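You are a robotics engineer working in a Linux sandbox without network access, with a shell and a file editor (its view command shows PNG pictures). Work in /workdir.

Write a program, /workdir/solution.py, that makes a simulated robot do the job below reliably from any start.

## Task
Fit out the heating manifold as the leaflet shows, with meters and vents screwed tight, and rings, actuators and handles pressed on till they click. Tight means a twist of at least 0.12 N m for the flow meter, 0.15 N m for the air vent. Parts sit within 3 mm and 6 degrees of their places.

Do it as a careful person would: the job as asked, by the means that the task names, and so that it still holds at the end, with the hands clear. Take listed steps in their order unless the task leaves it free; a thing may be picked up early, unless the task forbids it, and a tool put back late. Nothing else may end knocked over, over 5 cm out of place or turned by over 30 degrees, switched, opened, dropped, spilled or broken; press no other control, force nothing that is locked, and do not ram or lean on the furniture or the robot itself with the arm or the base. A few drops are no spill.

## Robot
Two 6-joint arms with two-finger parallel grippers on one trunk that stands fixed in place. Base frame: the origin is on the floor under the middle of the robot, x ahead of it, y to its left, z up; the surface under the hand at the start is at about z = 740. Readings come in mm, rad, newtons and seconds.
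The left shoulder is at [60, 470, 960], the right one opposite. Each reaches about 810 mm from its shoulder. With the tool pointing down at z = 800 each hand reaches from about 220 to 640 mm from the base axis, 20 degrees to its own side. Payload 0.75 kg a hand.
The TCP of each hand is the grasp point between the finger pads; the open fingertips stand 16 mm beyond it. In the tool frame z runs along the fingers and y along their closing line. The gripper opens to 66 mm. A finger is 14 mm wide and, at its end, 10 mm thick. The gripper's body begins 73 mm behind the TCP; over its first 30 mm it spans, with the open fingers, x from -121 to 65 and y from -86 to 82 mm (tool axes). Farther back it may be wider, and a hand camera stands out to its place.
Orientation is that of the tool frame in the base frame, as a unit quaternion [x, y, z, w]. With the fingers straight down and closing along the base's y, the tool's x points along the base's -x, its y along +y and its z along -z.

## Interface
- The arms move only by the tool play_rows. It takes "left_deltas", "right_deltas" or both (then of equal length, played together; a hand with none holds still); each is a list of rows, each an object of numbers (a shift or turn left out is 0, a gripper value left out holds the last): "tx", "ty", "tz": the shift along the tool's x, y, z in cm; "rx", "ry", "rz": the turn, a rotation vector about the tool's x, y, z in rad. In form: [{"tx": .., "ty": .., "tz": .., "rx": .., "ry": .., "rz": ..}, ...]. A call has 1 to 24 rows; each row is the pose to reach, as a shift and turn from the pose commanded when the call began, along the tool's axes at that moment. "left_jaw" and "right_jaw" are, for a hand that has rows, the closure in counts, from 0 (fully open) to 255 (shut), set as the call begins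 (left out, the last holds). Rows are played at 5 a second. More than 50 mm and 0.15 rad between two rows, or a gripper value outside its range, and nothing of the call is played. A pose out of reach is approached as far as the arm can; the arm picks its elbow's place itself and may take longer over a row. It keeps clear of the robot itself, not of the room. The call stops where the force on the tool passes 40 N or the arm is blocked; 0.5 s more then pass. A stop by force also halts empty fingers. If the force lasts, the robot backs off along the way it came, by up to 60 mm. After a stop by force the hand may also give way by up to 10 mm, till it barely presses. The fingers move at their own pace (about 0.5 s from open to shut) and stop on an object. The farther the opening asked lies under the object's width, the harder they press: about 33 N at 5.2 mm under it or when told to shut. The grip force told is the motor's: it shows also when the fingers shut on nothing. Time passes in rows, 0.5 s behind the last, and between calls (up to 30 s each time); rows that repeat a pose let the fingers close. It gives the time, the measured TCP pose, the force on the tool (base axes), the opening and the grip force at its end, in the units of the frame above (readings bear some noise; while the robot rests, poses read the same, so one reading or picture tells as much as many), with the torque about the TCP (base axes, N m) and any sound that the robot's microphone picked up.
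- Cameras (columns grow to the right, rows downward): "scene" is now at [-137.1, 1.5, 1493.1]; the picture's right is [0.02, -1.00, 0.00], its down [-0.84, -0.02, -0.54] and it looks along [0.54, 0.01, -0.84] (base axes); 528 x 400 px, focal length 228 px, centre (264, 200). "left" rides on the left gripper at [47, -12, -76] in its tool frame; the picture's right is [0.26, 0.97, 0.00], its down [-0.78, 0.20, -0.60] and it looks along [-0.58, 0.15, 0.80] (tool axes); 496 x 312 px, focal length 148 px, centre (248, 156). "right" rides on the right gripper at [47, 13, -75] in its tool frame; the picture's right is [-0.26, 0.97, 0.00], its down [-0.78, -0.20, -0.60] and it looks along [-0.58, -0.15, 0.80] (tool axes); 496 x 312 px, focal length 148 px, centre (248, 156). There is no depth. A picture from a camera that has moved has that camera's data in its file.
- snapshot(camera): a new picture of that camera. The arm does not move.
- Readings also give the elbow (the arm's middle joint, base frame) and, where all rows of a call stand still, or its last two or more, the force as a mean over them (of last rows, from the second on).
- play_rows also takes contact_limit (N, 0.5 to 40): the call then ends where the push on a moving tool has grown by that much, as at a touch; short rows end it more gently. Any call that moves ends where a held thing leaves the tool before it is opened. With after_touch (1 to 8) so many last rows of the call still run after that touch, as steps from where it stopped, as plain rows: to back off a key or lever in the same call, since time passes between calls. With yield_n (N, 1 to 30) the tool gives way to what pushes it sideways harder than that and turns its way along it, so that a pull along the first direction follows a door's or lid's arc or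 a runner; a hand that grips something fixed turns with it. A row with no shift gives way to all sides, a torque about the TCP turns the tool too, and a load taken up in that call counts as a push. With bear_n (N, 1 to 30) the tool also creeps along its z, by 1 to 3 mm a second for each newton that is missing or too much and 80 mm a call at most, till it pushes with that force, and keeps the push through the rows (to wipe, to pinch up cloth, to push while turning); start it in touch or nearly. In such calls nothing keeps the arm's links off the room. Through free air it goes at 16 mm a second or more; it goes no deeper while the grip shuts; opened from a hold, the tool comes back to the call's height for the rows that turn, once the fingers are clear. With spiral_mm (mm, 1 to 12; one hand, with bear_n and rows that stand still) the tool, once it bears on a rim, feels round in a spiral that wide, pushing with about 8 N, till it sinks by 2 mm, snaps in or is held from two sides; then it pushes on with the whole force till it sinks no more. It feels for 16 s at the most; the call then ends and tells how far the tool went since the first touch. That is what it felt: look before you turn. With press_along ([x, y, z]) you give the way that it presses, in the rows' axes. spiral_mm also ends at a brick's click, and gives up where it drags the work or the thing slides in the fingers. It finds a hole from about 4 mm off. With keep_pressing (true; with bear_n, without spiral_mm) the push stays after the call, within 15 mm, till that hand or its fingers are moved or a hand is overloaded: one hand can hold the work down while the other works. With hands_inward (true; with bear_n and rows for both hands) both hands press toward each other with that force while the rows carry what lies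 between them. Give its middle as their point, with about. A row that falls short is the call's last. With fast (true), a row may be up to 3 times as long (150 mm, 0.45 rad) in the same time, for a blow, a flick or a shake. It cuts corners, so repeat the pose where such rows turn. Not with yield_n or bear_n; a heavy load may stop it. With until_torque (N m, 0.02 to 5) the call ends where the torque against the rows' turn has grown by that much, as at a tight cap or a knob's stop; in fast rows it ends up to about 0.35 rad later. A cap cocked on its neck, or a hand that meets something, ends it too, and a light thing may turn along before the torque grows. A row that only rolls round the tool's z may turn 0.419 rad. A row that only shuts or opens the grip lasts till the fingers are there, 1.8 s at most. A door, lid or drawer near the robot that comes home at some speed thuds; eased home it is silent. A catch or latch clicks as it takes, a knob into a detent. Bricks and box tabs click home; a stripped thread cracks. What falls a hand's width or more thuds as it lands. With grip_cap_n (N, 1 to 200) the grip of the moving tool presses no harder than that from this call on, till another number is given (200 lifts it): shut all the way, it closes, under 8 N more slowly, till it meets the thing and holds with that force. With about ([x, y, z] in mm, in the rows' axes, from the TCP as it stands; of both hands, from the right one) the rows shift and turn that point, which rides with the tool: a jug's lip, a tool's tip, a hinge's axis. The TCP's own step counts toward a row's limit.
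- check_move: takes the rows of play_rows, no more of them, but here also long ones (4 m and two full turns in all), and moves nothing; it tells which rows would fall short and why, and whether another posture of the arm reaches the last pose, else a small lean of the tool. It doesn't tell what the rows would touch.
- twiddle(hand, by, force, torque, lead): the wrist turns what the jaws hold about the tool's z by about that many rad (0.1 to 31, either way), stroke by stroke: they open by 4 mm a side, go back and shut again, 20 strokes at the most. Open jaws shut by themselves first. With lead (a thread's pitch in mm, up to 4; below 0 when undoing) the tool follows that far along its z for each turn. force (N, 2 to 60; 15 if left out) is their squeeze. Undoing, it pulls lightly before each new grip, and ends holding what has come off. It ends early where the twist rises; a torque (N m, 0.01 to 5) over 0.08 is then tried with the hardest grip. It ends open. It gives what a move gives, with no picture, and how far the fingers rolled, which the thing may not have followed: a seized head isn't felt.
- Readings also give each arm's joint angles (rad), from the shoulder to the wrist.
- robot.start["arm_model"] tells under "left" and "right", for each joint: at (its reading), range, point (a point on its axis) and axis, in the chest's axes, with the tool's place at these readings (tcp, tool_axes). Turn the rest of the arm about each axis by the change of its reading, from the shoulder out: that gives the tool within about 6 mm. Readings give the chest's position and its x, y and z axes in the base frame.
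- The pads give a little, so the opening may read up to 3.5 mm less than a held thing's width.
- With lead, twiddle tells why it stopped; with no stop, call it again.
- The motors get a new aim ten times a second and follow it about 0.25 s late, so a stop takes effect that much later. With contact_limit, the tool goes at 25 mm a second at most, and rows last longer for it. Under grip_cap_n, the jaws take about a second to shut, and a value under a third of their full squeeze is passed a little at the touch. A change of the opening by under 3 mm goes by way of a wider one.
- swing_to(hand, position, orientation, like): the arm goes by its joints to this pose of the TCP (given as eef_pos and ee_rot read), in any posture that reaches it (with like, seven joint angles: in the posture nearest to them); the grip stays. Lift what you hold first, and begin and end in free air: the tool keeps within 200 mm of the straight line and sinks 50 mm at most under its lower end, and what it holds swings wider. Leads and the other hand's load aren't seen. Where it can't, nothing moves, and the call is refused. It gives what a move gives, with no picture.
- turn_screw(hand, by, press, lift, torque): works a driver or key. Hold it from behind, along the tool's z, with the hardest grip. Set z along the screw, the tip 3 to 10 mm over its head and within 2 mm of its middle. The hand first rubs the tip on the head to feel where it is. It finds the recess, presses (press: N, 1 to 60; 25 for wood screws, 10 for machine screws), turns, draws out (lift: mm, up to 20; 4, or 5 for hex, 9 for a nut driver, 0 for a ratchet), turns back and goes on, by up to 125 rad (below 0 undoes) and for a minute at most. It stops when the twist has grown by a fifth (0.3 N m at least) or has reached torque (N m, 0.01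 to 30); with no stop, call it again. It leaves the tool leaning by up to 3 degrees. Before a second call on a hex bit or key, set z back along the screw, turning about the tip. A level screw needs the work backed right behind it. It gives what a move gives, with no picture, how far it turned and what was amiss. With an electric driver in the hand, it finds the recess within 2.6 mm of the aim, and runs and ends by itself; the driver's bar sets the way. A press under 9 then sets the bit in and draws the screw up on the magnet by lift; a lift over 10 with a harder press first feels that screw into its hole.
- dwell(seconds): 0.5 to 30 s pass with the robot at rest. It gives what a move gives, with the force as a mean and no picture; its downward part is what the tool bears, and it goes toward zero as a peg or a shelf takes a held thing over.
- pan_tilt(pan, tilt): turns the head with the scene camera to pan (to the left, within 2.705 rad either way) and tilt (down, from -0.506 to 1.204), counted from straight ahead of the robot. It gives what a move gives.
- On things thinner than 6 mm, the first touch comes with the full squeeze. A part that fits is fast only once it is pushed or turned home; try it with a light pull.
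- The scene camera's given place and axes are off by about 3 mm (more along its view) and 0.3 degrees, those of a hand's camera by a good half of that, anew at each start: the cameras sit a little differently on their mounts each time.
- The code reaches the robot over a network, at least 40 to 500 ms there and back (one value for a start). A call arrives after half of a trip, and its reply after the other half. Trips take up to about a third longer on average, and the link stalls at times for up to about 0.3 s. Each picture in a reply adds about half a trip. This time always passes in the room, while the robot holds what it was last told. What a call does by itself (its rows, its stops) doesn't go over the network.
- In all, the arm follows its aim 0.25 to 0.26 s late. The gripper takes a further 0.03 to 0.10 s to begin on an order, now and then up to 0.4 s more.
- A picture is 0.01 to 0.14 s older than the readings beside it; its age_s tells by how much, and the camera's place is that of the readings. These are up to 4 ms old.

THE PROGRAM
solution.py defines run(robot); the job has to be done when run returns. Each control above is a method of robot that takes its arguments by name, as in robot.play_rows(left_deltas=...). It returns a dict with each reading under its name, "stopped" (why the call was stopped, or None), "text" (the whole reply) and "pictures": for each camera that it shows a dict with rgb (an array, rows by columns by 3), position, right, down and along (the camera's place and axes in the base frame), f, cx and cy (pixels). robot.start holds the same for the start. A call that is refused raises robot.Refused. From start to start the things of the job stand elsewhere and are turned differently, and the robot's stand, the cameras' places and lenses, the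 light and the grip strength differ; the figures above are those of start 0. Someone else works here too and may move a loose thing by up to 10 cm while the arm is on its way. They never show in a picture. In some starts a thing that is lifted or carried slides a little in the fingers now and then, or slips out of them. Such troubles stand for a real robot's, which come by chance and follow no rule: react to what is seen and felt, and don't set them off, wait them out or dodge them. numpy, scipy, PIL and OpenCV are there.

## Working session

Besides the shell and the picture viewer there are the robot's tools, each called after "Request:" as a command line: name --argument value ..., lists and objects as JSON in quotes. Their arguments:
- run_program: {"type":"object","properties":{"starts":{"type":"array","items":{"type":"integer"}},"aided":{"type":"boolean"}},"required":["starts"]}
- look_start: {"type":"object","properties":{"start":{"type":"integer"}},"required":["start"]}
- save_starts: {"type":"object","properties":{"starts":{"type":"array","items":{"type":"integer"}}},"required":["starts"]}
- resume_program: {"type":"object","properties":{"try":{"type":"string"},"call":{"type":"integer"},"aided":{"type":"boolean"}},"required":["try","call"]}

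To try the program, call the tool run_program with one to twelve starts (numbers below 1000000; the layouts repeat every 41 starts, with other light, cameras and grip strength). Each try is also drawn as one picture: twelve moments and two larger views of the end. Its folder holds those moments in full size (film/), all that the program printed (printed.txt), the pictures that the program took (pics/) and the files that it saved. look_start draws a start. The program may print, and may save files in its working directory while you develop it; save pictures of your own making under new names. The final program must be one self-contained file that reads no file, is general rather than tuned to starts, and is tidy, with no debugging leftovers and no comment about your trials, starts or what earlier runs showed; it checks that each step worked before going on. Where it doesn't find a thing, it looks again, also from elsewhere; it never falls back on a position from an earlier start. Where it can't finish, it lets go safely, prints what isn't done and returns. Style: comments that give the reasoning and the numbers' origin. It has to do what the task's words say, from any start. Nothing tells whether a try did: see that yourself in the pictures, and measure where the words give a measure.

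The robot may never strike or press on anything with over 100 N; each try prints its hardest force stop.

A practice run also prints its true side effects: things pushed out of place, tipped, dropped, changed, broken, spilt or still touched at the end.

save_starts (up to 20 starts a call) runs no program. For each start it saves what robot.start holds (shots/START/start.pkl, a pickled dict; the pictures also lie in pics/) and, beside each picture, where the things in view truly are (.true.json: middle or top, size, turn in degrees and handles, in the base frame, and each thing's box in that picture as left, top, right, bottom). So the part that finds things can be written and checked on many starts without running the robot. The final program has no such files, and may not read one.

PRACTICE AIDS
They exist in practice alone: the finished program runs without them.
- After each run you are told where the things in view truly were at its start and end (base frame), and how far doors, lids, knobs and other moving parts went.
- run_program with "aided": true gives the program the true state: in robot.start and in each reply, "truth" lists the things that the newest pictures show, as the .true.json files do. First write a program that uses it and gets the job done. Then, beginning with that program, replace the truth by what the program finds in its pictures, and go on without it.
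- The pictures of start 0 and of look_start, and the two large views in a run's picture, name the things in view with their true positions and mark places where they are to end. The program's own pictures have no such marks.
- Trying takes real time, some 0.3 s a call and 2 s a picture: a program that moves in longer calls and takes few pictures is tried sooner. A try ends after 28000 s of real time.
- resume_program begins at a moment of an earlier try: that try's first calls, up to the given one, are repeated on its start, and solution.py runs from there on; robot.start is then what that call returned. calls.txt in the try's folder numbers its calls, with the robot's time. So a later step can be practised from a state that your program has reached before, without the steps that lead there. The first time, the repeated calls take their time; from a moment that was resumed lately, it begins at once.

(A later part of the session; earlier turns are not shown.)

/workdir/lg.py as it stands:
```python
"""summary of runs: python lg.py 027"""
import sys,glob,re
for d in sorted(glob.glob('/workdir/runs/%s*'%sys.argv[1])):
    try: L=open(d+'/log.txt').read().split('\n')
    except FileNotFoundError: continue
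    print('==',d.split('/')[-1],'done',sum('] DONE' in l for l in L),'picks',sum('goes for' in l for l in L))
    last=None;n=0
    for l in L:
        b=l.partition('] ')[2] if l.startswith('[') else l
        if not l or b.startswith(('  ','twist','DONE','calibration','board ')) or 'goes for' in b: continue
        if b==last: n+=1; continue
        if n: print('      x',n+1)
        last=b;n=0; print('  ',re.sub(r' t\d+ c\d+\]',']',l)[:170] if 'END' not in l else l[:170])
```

Request:
run_program --starts '[374,405,446,402,443,390,383,369]' --aided true

```text
start 374: the program ran to its end; ended at 680 s after 320 calls; force stops 0; side effects: hm meter0 on the floor; picture: runs/043_start374/film.png
truly, at the start (base frame, mm): valve insert middle [358.0, 329.0, 755.0], turned 173.0 degrees; valve insert middle [540.0, 217.0, 769.0], turned -26.0 degrees; valve insert middle [362.0, 35.0, 769.0], turned -50.0 degrees; dial thermometer middle [526.0, 54.0, 771.0], turned -78.0 degrees; inlet cap middle [408.0, 133.0, 765.0], turned -168.0 degrees; dial thermometer middle [419.0, 227.0, 771.0], turned 43.0 degrees; inlet cap middle [295.0, -99.0, 750.0], turned 155.0 degrees; flow meter middle [303.0, 253.0, 776.0], turned -99.0 degrees; lock ring middle [464.0, 308.0, 746.0], turned 76.0 degrees; valve actuator middle [553.0, 149.0, 780.0], turned -114.0 degrees; flow meter middle [651.0, 235.0, 776.0], turned 14.0 degrees; lock ring middle [293.0, 85.0, 746.0], turned 174.0 degrees; valve actuator middle [634.0, 134.0, 766.0], turned -141.0 degrees; flow meter middle [359.0, 195.0, 790.0], turned -142.0 degrees; lock ring middle [308.0, 319.0, 746.0], turned -56.0 degrees; valve actuator middle [611.0, 292.0, 766.0], turned 82.0 degrees
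truly, at the end (base frame, mm): valve insert middle [358.0, 329.0, 755.0], turned 173.0 degrees; valve insert middle [550.0, 233.0, 769.0], turned -21.0 degrees; valve insert middle [396.0, 28.0, 769.0], turned -28.0 degrees; dial thermometer middle [535.0, 101.0, 771.0], turned -60.0 degrees; inlet cap middle [404.0, -154.0, 799.0], turned 180.0 degrees; dial thermometer middle [378.0, 230.0, 771.0], turned 63.0 degrees; inlet cap middle [295.0, -99.0, 750.0], turned 155.0 degrees; lock ring middle [459.0, 318.0, 746.0], turned 79.0 degrees; valve actuator middle [550.0, 176.0, 780.0], turned -118.0 degrees; flow meter middle [651.0, 235.0, 776.0], turned 14.0 degrees; lock ring middle [293.0, 85.0, 746.0], turned 174.0 degrees; valve actuator middle [634.0, 134.0, 766.0], turned -141.0 degrees; flow meter middle [328.0, 169.0, 790.0], turned -111.0 degrees; lock ring middle [308.0, 319.0, 746.0], turned -56.0 degrees; valve actuator middle [611.0, 292.0, 766.0], turned 82.0 degrees; air vent middle [546.0, 318.0, 773.0], turned 169.0 degrees
truly, parts that move: brown site box right inner wall turns from 90 (shut) to 0 (open) degrees: 0 at the start, 0 to 0 on the way, 0 at the end; brown site box right wall top turns from 90 (shut) to 0 (open) degrees: 0 at the start, 0 to 0 on the way, 0 at the end; brown site box right outer wall turns from 90 (shut) to 0 (open) degrees: 0 at the start, 0 to 0 on the way, 0 at the end; brown site box right back ear turns from 90 (shut) to 0 (open) degrees: 0 at the start, 0 to 0 on the way, 0 at the end; brown site box front wall turns from 90 (shut) to 0 (open) degrees: 0 at the start, 0 to 0 on the way, 0 at the end; brown site box right lid wing turns from 90 (shut) to 0 (open) degrees: 0 at the start, 0 to 0 on the way, 0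 at the end; brown site box back wall turns from 90 (shut) to 0 (open) degrees: -0 at the start, -0 to -0 on the way, -0 at the end

start 405: the program ran to its end; ended at 1081 s after 567 calls; force stops 2, the hardest at 40 N; side effects: none; picture: runs/043_start405/film.png
truly, at the start (base frame, mm): valve insert middle [464.0, 13.0, 769.0], turned 76.0 degrees; valve insert middle [371.0, 211.0, 769.0], turned 175.0 degrees; valve insert middle [306.0, 243.0, 755.0], turned -1.0 degrees; dial thermometer middle [396.0, 132.0, 771.0], turned -157.0 degrees; inlet cap middle [382.0, 22.0, 764.0], turned 136.0 degrees; dial thermometer middle [486.0, 173.0, 771.0], turned -178.0 degrees; inlet cap middle [467.0, 232.0, 765.0], turned -4.0 degrees; flow meter middle [305.0, 306.0, 776.0], turned 26.0 degrees; lock ring middle [466.0, 94.0, 760.0], turned -106.0 degrees; valve actuator middle [568.0, 219.0, 780.0], turned -78.0 degrees; flow meter middle [611.0, 267.0, 776.0], turned 177.0 degrees; lock ring middle [527.0, 281.0, 746.0], turned 135.0 degrees; valve actuator middle [648.0, 157.0, 766.0], turned 76.0 degrees; flow meter middle [561.0, -7.0, 790.0], turned -99.0 degrees; lock ring middle [357.0, -70.0, 760.0], turned 64.0 degrees; valve actuator middle [457.0, -61.0, 780.0], turned 96.0 degrees
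truly, at the end (base frame, mm): valve insert middle [455.0, 11.0, 769.0], turned 72.0 degrees; valve insert middle [282.0, 110.0, 752.0], turned -2.0 degrees; valve insert middle [301.0, 244.0, 755.0], turned 1.0 degrees; dial thermometer middle [450.0, 145.0, 771.0], turned 136.0 degrees; inlet cap middle [383.0, 14.0, 764.0], turned 147.0 degrees; dial thermometer middle [509.0, 141.0, 771.0], turned -172.0 degrees; inlet cap middle [404.0, -155.0, 799.0], turned 0.0 degrees; flow meter middle [305.0, 306.0, 776.0], turned 26.0 degrees; lock ring middle [431.0, 78.0, 760.0], turned -96.0 degrees; valve actuator middle [516.0, 248.0, 780.0], turned -61.0 degrees; flow meter middle [630.0, 321.0, 750.0], turned 150.0 degrees; lock ring middle [533.0, 284.0, 755.0], turned 176.0 degrees; valve actuator middle [648.0, 157.0, 766.0], turned 76.0 degrees; flow meter middle [601.0, -5.0, 750.0], turned 3.0 degrees; lock ring middle [352.0, -47.0, 760.0], turned 56.0 degrees; valve actuator middle [444.0, -40.0, 780.0], turned 80.0 degrees
truly, parts that move: brown site box right inner wall turns from 90 (shut) to 0 (open) degrees: 0 at the start, 0 to 0 on the way, 0 at the end; brown site box right wall top turns from 90 (shut) to 0 (open) degrees: 0 at the start, 0 to 0 on the way, 0 at the end; brown site box right outer wall turns from 90 (shut) to 0 (open) degrees: 0 at the start, 0 to 0 on the way, 0 at the end; brown site box right back ear turns from 90 (shut) to 0 (open) degrees: 0 at the start, 0 to 0 on the way, 0 at the end; brown site box front wall turns from 90 (shut) to 0 (open) degrees: 0 at the start, 0 to 0 on the way, 0 at the end; brown site box back wall turns from 90 (shut) to 0 (open) degrees: -0 at the start, -0 to -0 on the way, -0 at the end

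start 446: the program ran to its end; ended at 844 s after 466 calls; force stops 1, the hardest at 40 N; side effects: hm insert1 on the floor; picture: runs/043_start446/film.png
truly, at the start (base frame, mm): valve insert middle [371.0, 211.0, 769.0], turned 175.0 degrees; valve insert middle [306.0, 243.0, 755.0], turned -1.0 degrees; dial thermometer middle [396.0, 132.0, 771.0], turned -157.0 degrees; inlet cap middle [382.0, 22.0, 764.0], turned 136.0 degrees; dial thermometer middle [486.0, 173.0, 771.0], turned -178.0 degrees; inlet cap middle [467.0, 232.0, 765.0], turned -4.0 degrees; flow meter middle [305.0, 306.0, 776.0], turned 26.0 degrees; lock ring middle [466.0, 94.0, 760.0], turned -106.0 degrees; valve actuator middle [568.0, 219.0, 780.0], turned -78.0 degrees; flow meter middle [611.0, 267.0, 776.0], turned 177.0 degrees; lock ring middle [527.0, 281.0, 746.0], turned 135.0 degrees; valve actuator middle [648.0, 157.0, 766.0], turned 76.0 degrees; flow meter middle [561.0, -7.0, 790.0], turned -99.0 degrees; lock ring middle [357.0, -70.0, 760.0], turned 64.0 degrees; valve actuator middle [457.0, -61.0, 780.0], turned 96.0 degrees; air vent middle [293.0, 53.0, 773.0], turned -1.0 degrees
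truly, at the end (base frame, mm): valve insert middle [463.0, 19.0, 769.0], turned 76.0 degrees; valve insert middle [294.0, 244.0, 755.0], turned 3.0 degrees; dial thermometer middle [379.0, 124.0, 767.0], turned 168.0 degrees; inlet cap middle [386.0, 21.0, 764.0], turned 139.0 degrees; dial thermometer middle [610.0, 492.0, 757.0], turned 177.0 degrees; inlet cap middle [404.0, -154.0, 799.0], turned 0.0 degrees; flow meter middle [305.0, 306.0, 776.0], turned 26.0 degrees; lock ring middle [463.0, 83.0, 760.0], turned -106.0 degrees; valve actuator middle [559.0, 247.0, 780.0], turned -79.0 degrees; flow meter middle [611.0, 267.0, 776.0], turned 177.0 degrees; lock ring middle [527.0, 288.0, 746.0], turned 134.0 degrees; valve actuator middle [648.0, 157.0, 766.0], turned 76.0 degrees; flow meter middle [560.0, -10.0, 790.0], turned -102.0 degrees; lock ring middle [361.0, -60.0, 760.0], turned 62.0 degrees; valve actuator middle [457.0, -45.0, 780.0], turned 94.0 degrees; air vent middle [293.0, 53.0, 773.0], turned -1.0 degrees
truly, parts that move: brown site box right inner wall turns from 90 (shut) to 0 (open) degrees: 0 at the start, 0 to 0 on the way, 0 at the end; brown site box right wall top turns from 90 (shut) to 0 (open) degrees: 0 at the start, 0 to 0 on the way, 0 at the end; brown site box right outer wall turns from 90 (shut) to 0 (open) degrees: 0 at the start, 0 to 0 on the way, 0 at the end; brown site box right back ear turns from 90 (shut) to 0 (open) degrees: 0 at the start, 0 to 0 on the way, 0 at the end; brown site box front wall turns from 90 (shut) to 0 (open) degrees: 0 at the start, 0 to 0 on the way, 0 at the end; brown site box back wall turns from 90 (shut) to 0 (open) degrees: -0 at the start, -0 to -0 on the way, -0 at the end

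start 402: the program ran to its end; ended at 2003 s after 794 calls; force stops 0; side effects: none; picture: runs/043_start402/film.png
truly, at the start (base frame, mm): valve insert middle [299.0, 78.0, 751.0], turned -111.0 degrees; valve insert middle [445.0, 284.0, 769.0], turned 176.0 degrees; valve insert middle [585.0, -106.0, 751.0], turned -179.0 degrees; dial thermometer middle [488.0, 90.0, 773.0], turned -90.0 degrees; inlet cap middle [628.0, 239.0, 750.0], turned 178.0 degrees; dial thermometer middle [422.0, 9.0, 771.0], turned 84.0 degrees; inlet cap middle [305.0, -2.0, 758.0], turned 89.0 degrees; flow meter middle [461.0, 331.0, 776.0], turned -64.0 degrees; lock ring middle [338.0, 338.0, 746.0], turned -70.0 degrees; valve actuator middle [609.0, 336.0, 766.0], turned 38.0 degrees; flow meter middle [402.0, 307.0, 790.0], turned -28.0 degrees; lock ring middle [406.0, -57.0, 746.0], turned 102.0 degrees; valve actuator middle [539.0, 217.0, 780.0], turned 59.0 degrees; flow meter middle [395.0, 362.0, 776.0], turned 65.0 degrees; lock ring middle [310.0, 172.0, 754.0], turned 89.0 degrees; valve actuator middle [508.0, -57.0, 766.0], turned -121.0 degrees
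truly, at the end (base frame, mm): valve insert middle [299.0, 78.0, 751.0], turned -111.0 degrees; valve insert middle [445.0, 284.0, 769.0], turned 176.0 degrees; dial thermometer middle [488.0, 90.0, 773.0], turned -90.0 degrees; inlet cap middle [628.0, 239.0, 750.0], turned 178.0 degrees; dial thermometer middle [422.0, 9.0, 771.0], turned 84.0 degrees; inlet cap middle [305.0, -2.0, 758.0], turned 89.0 degrees; flow meter middle [461.0, 331.0, 776.0], turned -64.0 degrees; lock ring middle [338.0, 338.0, 746.0], turned -70.0 degrees; valve actuator middle [609.0, 336.0, 766.0], turned 38.0 degrees; flow meter middle [402.0, 307.0, 790.0], turned -28.0 degrees; lock ring middle [357.0, 6.0, 760.0], turned 150.0 degrees; valve actuator middle [539.0, 217.0, 780.0], turned 59.0 degrees; flow meter middle [395.0, 362.0, 776.0], turned 65.0 degrees; lock ring middle [310.0, 172.0, 754.0], turned 89.0 degrees; valve actuator middle [519.0, 389.0, 766.0], turned -151.0 degrees; air vent middle [551.0, 135.0, 787.0], turned 62.0 degrees
truly, parts that move: brown site box right inner wall turns from 90 (shut) to 0 (open) degrees: 0 at the start, 0 to 0 on the way, 0 at the end; brown site box right wall top turns from 90 (shut) to 0 (open) degrees: 0 at the start, 0 to 0 on the way, 0 at the end; brown site box right outer wall turns from 90 (shut) to 0 (open) degrees: 0 at the start, 0 to 0 on the way, 0 at the end; brown site box right back ear turns from 90 (shut) to 0 (open) degrees: 0 at the start, 0 to 0 on the way, 0 at the end; brown site box front wall turns from 90 (shut) to 0 (open) degrees: 0 at the start, 0 to 0 on the way, 0 at the end; brown site box right front ear turns from 90 (shut) to 0 (open) degrees: -0 at the start, -0 to -0 on the way, -0 at the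 end; brown site box right lid wing turns from 90 (shut) to 0 (open) degrees: 0 at the start, 0 to 0 on the way, 0 at the end

start 443: the program ran to its end; ended at 710 s after 310 calls; force stops 0; side effects: none; picture: runs/043_start443/film.png
truly, at the start (base frame, mm): valve insert middle [299.0, 78.0, 751.0], turned -111.0 degrees; valve insert middle [445.0, 284.0, 769.0], turned 176.0 degrees; valve insert middle [585.0, -106.0, 751.0], turned -179.0 degrees; dial thermometer middle [488.0, 90.0, 773.0], turned -90.0 degrees; inlet cap middle [628.0, 239.0, 750.0], turned 178.0 degrees; dial thermometer middle [422.0, 9.0, 771.0], turned 84.0 degrees; inlet cap middle [305.0, -2.0, 758.0], turned 89.0 degrees; flow meter middle [461.0, 331.0, 776.0], turned -64.0 degrees; lock ring middle [338.0, 338.0, 746.0], turned -70.0 degrees; valve actuator middle [609.0, 336.0, 766.0], turned 38.0 degrees; flow meter middle [402.0, 307.0, 790.0], turned -28.0 degrees; lock ring middle [406.0, -57.0, 746.0], turned 102.0 degrees; valve actuator middle [539.0, 217.0, 780.0], turned 59.0 degrees; flow meter middle [395.0, 362.0, 776.0], turned 65.0 degrees; lock ring middle [310.0, 172.0, 754.0], turned 89.0 degrees; valve actuator middle [508.0, -57.0, 766.0], turned -121.0 degrees
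truly, at the end (base frame, mm): valve insert middle [299.0, 78.0, 751.0], turned -111.0 degrees; valve insert middle [445.0, 284.0, 769.0], turned 176.0 degrees; valve insert middle [545.0, -105.0, 752.0], turned -35.0 degrees; dial thermometer middle [488.0, 90.0, 773.0], turned -90.0 degrees; inlet cap middle [628.0, 239.0, 750.0], turned 178.0 degrees; dial thermometer middle [422.0, 9.0, 771.0], turned 84.0 degrees; inlet cap middle [305.0, -2.0, 758.0], turned 89.0 degrees; flow meter middle [461.0, 331.0, 776.0], turned -64.0 degrees; lock ring middle [338.0, 338.0, 746.0], turned -70.0 degrees; valve actuator middle [609.0, 336.0, 766.0], turned 38.0 degrees; flow meter middle [402.0, 307.0, 790.0], turned -28.0 degrees; lock ring middle [359.0, 5.0, 760.0], turned 159.0 degrees; valve actuator middle [539.0, 217.0, 780.0], turned 59.0 degrees; flow meter middle [395.0, 362.0, 776.0], turned 65.0 degrees; lock ring middle [310.0, 172.0, 754.0], turned 89.0 degrees; valve actuator middle [521.0, 390.0, 766.0], turned -151.0 degrees
truly, parts that move: brown site box right inner wall turns from 90 (shut) to 0 (open) degrees: 0 at the start, 0 to 0 on the way, 0 at the end; brown site box right wall top turns from 90 (shut) to 0 (open) degrees: 0 at the start, 0 to 0 on the way, 0 at the end; brown site box right outer wall turns from 90 (shut) to 0 (open) degrees: 0 at the start, 0 to 0 on the way, 0 at the end; brown site box right back ear turns from 90 (shut) to 0 (open) degrees: 0 at the start, 0 to 0 on the way, 0 at the end; brown site box front wall turns from 90 (shut) to 0 (open) degrees: 0 at the start, 0 to 0 on the way, 0 at the end

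start 390: the program ran to its end; ended at 646 s after 310 calls; force stops 0; side effects: none; picture: runs/043_start390/film.png
truly, at the start (base frame, mm): valve insert middle [516.0, 261.0, 769.0], turned 59.0 degrees; valve insert middle [370.0, 361.0, 755.0], turned 87.0 degrees; dial thermometer middle [351.0, -40.0, 757.0], turned -115.0 degrees; inlet cap middle [359.0, 287.0, 759.0], turned 90.0 degrees; dial thermometer middle [484.0, -44.0, 757.0], turned 57.0 degrees; inlet cap middle [456.0, 74.0, 764.0], turned -168.0 degrees; flow meter middle [470.0, 280.0, 792.0], turned 156.0 degrees; lock ring middle [601.0, 368.0, 746.0], turned 4.0 degrees; valve actuator middle [677.0, 227.0, 766.0], turned -51.0 degrees; flow meter middle [355.0, 87.0, 776.0], turned -130.0 degrees; lock ring middle [550.0, 193.0, 760.0], turned -109.0 degrees; valve actuator middle [414.0, 202.0, 780.0], turned -21.0 degrees; flow meter middle [449.0, 18.0, 790.0], turned -12.0 degrees; lock ring middle [508.0, 351.0, 746.0], turned -140.0 degrees; valve actuator middle [604.0, 133.0, 780.0], turned -90.0 degrees; air vent middle [684.0, 299.0, 773.0], turned -133.0 degrees
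truly, at the end (base frame, mm): valve insert middle [507.0, 107.0, 769.0], turned 88.0 degrees; valve insert middle [516.0, 261.0, 769.0], turned 60.0 degrees; valve insert middle [370.0, 361.0, 755.0], turned 87.0 degrees; dial thermometer middle [346.0, -39.0, 757.0], turned -117.0 degrees; inlet cap middle [359.0, 287.0, 759.0], turned 90.0 degrees; dial thermometer middle [388.0, -69.0, 752.0], turned 97.0 degrees; inlet cap middle [441.0, 387.0, 750.0], turned -167.0 degrees; flow meter middle [470.0, 280.0, 792.0], turned 156.0 degrees; lock ring middle [601.0, 368.0, 746.0], turned 4.0 degrees; valve actuator middle [677.0, 227.0, 766.0], turned -51.0 degrees; flow meter middle [355.0, 87.0, 776.0], turned -130.0 degrees; lock ring middle [550.0, 193.0, 760.0], turned -109.0 degrees; valve actuator middle [414.0, 202.0, 780.0], turned -21.0 degrees; flow meter middle [343.0, 10.0, 776.0], turned -40.0 degrees; lock ring middle [508.0, 351.0, 746.0], turned -140.0 degrees; valve actuator middle [604.0, 133.0, 780.0], turned -90.0 degrees
truly, parts that move: brown site box right inner wall turns from 90 (shut) to 0 (open) degrees: 0 at the start, 0 to 0 on the way, 0 at the end; brown site box right wall top turns from 90 (shut) to 0 (open) degrees: 0 at the start, 0 to 0 on the way, 0 at the end; brown site box right front ear turns from 90 (shut) to 0 (open) degrees: -0 at the start, -0 to -0 on the way, -0 at the end; brown site box right back ear turns from 90 (shut) to 0 (open) degrees: 0 at the start, 0 to 0 on the way, 0 at the end; brown site box right outer wall turns from 90 (shut) to 0 (open) degrees: 0 at the start, 0 to 0 on the way, 0 at the end; brown site box front wall turns from 90 (shut) to 0 (open) degrees: 0 at the start, 0 to 0 on the way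, 0 at the end

start 383: the program ran to its end; ended at 384 s after 182 calls; force stops 0; side effects: none; picture: runs/043_start383/film.png
truly, at the start (base frame, mm): valve insert middle [445.0, 41.0, 769.0], turned 38.0 degrees; valve insert middle [367.0, 18.0, 769.0], turned -152.0 degrees; valve insert middle [331.0, 299.0, 769.0], turned 116.0 degrees; dial thermometer middle [607.0, 289.0, 757.0], turned -4.0 degrees; inlet cap middle [414.0, 90.0, 764.0], turned -90.0 degrees; dial thermometer middle [435.0, 232.0, 771.0], turned 172.0 degrees; inlet cap middle [523.0, 287.0, 764.0], turned 37.0 degrees; flow meter middle [459.0, 162.0, 790.0], turned 13.0 degrees; lock ring middle [362.0, 243.0, 760.0], turned -54.0 degrees; valve actuator middle [505.0, 375.0, 766.0], turned -117.0 degrees; flow meter middle [357.0, 172.0, 790.0], turned -106.0 degrees; lock ring middle [342.0, 364.0, 746.0], turned -175.0 degrees; valve actuator middle [635.0, 183.0, 760.0], turned 93.0 degrees; flow meter middle [565.0, 116.0, 790.0], turned -177.0 degrees; lock ring middle [296.0, 233.0, 746.0], turned -117.0 degrees; valve actuator middle [428.0, 377.0, 766.0], turned -93.0 degrees
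truly, at the end (base frame, mm): valve insert middle [445.0, 41.0, 769.0], turned 38.0 degrees; valve insert middle [367.0, 18.0, 769.0], turned -152.0 degrees; valve insert middle [331.0, 299.0, 769.0], turned 116.0 degrees; dial thermometer middle [607.0, 289.0, 757.0], turned -4.0 degrees; inlet cap middle [414.0, 90.0, 764.0], turned -90.0 degrees; dial thermometer middle [435.0, 232.0, 771.0], turned 172.0 degrees; inlet cap middle [523.0, 287.0, 764.0], turned 37.0 degrees; flow meter middle [459.0, 162.0, 790.0], turned 13.0 degrees; lock ring middle [362.0, 243.0, 760.0], turned -54.0 degrees; valve actuator middle [505.0, 375.0, 766.0], turned -117.0 degrees; flow meter middle [357.0, 172.0, 790.0], turned -106.0 degrees; lock ring middle [342.0, 364.0, 746.0], turned -175.0 degrees; valve actuator middle [635.0, 183.0, 760.0], turned 93.0 degrees; flow meter middle [565.0, 116.0, 790.0], turned -177.0 degrees; lock ring middle [296.0, 233.0, 746.0], turned -117.0 degrees; valve actuator middle [428.0, 377.0, 766.0], turned -93.0 degrees
truly, parts that move: brown site box right inner wall turns from 90 (shut) to 0 (open) degrees: 0 at the start, 0 to 0 on the way, 0 at the end; brown site box right wall top turns from 90 (shut) to 0 (open) degrees: 0 at the start, 0 to 0 on the way, 0 at the end; brown site box right outer wall turns from 90 (shut) to 0 (open) degrees: 0 at the start, 0 to 0 on the way, 0 at the end; brown site box right back ear turns from 90 (shut) to 0 (open) degrees: 0 at the start, 0 to 0 on the way, 0 at the end; brown site box front wall turns from 90 (shut) to 0 (open) degrees: 0 at the start, 0 to 0 on the way, 0 at the end

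start 369: the program ran to its end; ended at 499 s after 260 calls; force stops 0; side effects: none; picture: runs/043_start369/film.png
truly, at the start (base frame, mm): valve insert middle [364.0, 105.0, 769.0], turned 51.0 degrees; valve insert middle [621.0, 183.0, 755.0], turned -154.0 degrees; valve insert middle [571.0, 57.0, 769.0], turned -51.0 degrees; dial thermometer middle [499.0, 139.0, 771.0], turned 95.0 degrees; inlet cap middle [296.0, 119.0, 750.0], turned 94.0 degrees; dial thermometer middle [309.0, -33.0, 757.0], turned 104.0 degrees; inlet cap middle [423.0, -175.0, 750.0], turned 18.0 degrees; flow meter middle [359.0, 55.0, 790.0], turned 101.0 degrees; lock ring middle [403.0, 259.0, 746.0], turned -105.0 degrees; valve actuator middle [559.0, 140.0, 780.0], turned 136.0 degrees; flow meter middle [438.0, 90.0, 790.0], turned 116.0 degrees; lock ring middle [336.0, 255.0, 746.0], turned -111.0 degrees; valve actuator middle [501.0, 274.0, 766.0], turned 127.0 degrees; flow meter middle [537.0, -48.0, 790.0], turned -70.0 degrees; lock ring middle [541.0, -151.0, 746.0], turned 156.0 degrees; valve actuator middle [643.0, 130.0, 766.0], turned -13.0 degrees
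truly, at the end (base frame, mm): valve insert middle [364.0, 105.0, 769.0], turned 51.0 degrees; valve insert middle [621.0, 183.0, 755.0], turned -154.0 degrees; valve insert middle [571.0, 57.0, 769.0], turned -51.0 degrees; dial thermometer middle [499.0, 139.0, 771.0], turned 95.0 degrees; inlet cap middle [296.0, 119.0, 750.0], turned 94.0 degrees; dial thermometer middle [309.0, -33.0, 757.0], turned 104.0 degrees; inlet cap middle [423.0, -175.0, 750.0], turned 18.0 degrees; flow meter middle [359.0, 55.0, 790.0], turned 101.0 degrees; lock ring middle [403.0, 259.0, 746.0], turned -105.0 degrees; valve actuator middle [559.0, 140.0, 780.0], turned 136.0 degrees; flow meter middle [438.0, 90.0, 790.0], turned 116.0 degrees; lock ring middle [336.0, 255.0, 746.0], turned -111.0 degrees; valve actuator middle [501.0, 274.0, 766.0], turned 127.0 degrees; flow meter middle [537.0, -48.0, 790.0], turned -70.0 degrees; lock ring middle [541.0, -151.0, 746.0], turned 156.0 degrees; valve actuator middle [643.0, 130.0, 766.0], turned -13.0 degrees
truly, parts that move: brown site box right inner wall turns from 90 (shut) to 0 (open) degrees: 0 at the start, 0 to 0 on the way, 0 at the end; brown site box right wall top turns from 90 (shut) to 0 (open) degrees: 0 at the start, 0 to 0 on the way, 0 at the end; brown site box right outer wall turns from 90 (shut) to 0 (open) degrees: 0 at the start, 0 to 0 on the way, 0 at the end; brown site box right back ear turns from 90 (shut) to 0 (open) degrees: 0 at the start, 0 to 0 on the way, 0 at the end; brown site box front wall turns from 90 (shut) to 0 (open) degrees: 0 at the start, 0 to 0 on the way, 0 at the end; brown site box back wall turns from 90 (shut) to 0 (open) degrees: -0 at the start, -0 to -0 on the way, -0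 at the end; brown site box right lid wing turns from 90 (shut) to 0 (open) degrees: 0 at the start, 0 to 0 on the way, 0 at the end; brown site box left front ear turns from 90 (shut) to 0 (open) degrees: -0 at the start, -0 to -0 on the way, -0 at the end
```

```bash
cd /workdir; python lg.py 043 | cut -c1-220 | head -120; ls runs | tail -12
```

```text
== 043_start369 done 1 picks 4
   [74 p32] wedged []
   [80 p34] leaflets [array([-39., 346.,   8.]), array([180., -53.,   0.]), array([ 71., 345.,   9.]), array([ 216., -469.,    0.]), array([231., 426.,   0.])] [(np.int64(15
   [95 p37] looking for a air vent
   [129 p48] the air vent slipped out
   [260 p60 t499 c29] END real 640 s; not done: ['flow meter on the red bar at 50', 'flow meter on the red bar at 0']
== 043_start374 done 1 picks 2
   [75 p32] wedged [('inlet cap', array([-43.,  37.,  24.]))]
   [285 p49] the inlet cap isn't where it was
   [320 p55 t680 c25] END real 1118 s; not done: ['flow meter on the red bar at 50', 'flow meter on the red bar at 0']
== 043_start383 done 1 picks 6
   [74 p32] wedged []
   [153 p45] the red handle isn't where it was
   [182 p50 t384 c31] END real 508 s; not done: ['flow meter on the red bar at 50', 'flow meter on the red bar at 0']
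== 043_start390 done 0 picks 9
   [74 p32] wedged []
   [145 p43] the thermometer isn't where it was
   [215 p54] no blue handle could be got at
      x 19
   [310 p95 t646 c97] END real 758 s; not done: ['flow meter on the red bar at 50', 'flow meter on the red bar at 0']
== 043_start402 done 0 picks 36
   [74 p32] wedged []
   [322 p67] RESURVEY 25 0
   [619 p133] looking for a valve insert
      x 2
   [683 p146] no valve insert could be got at
      x 5
   [706 p156] looking for a valve insert
   [717 p160] no valve insert could be got at
      x 15
   [794 p192 t2003 c219] END real 1947 s; not done: ['flow meter on the red bar at 50', 'flow meter on the red bar at 0']
== 043_start405 done 1 picks 8
   [74 p32] wedged [('inlet cap', array([ 15., 137.,  24.]))]
   [87 p34] the inlet cap slipped out
      x 5
   [504 p71] the inlet cap lies otherwise than it seemed
   [521 p75] there is no room for the hand
   [567 p82 t1081 c32] END real 1579 s; not done: ['flow meter on the red bar at 50', 'flow meter on the red bar at 0']
== 043_start443 done 0 picks 9
   [74 p32] wedged []
   [163 p46] the valve insert isn't where it was
   [202 p52] looking for a valve insert
   [213 p56] no valve insert could be got at
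      x 19
   [310 p97 t710 c100] END real 784 s; not done: ['flow meter on the red bar at 50', 'flow meter on the red bar at 0']
== 043_start446 done 1 picks 6
   [74 p32] wedged [('inlet cap', array([ 15., 136.,  24.]))]
   [86 p34] the inlet cap slipped out
      x 2
   [110 p39] there is no room for the hand
   [435 p65] the inlet cap isn't where it was
   [466 p71 t844 c30] END real 1261 s; not done: ['flow meter on the red bar at 50', 'flow meter on the red bar at 0']
042_start362
042_start363
042_start364
042_start365
043_start369
043_start374
043_start383
043_start390
043_start402
043_start405
043_start443
043_start446
```

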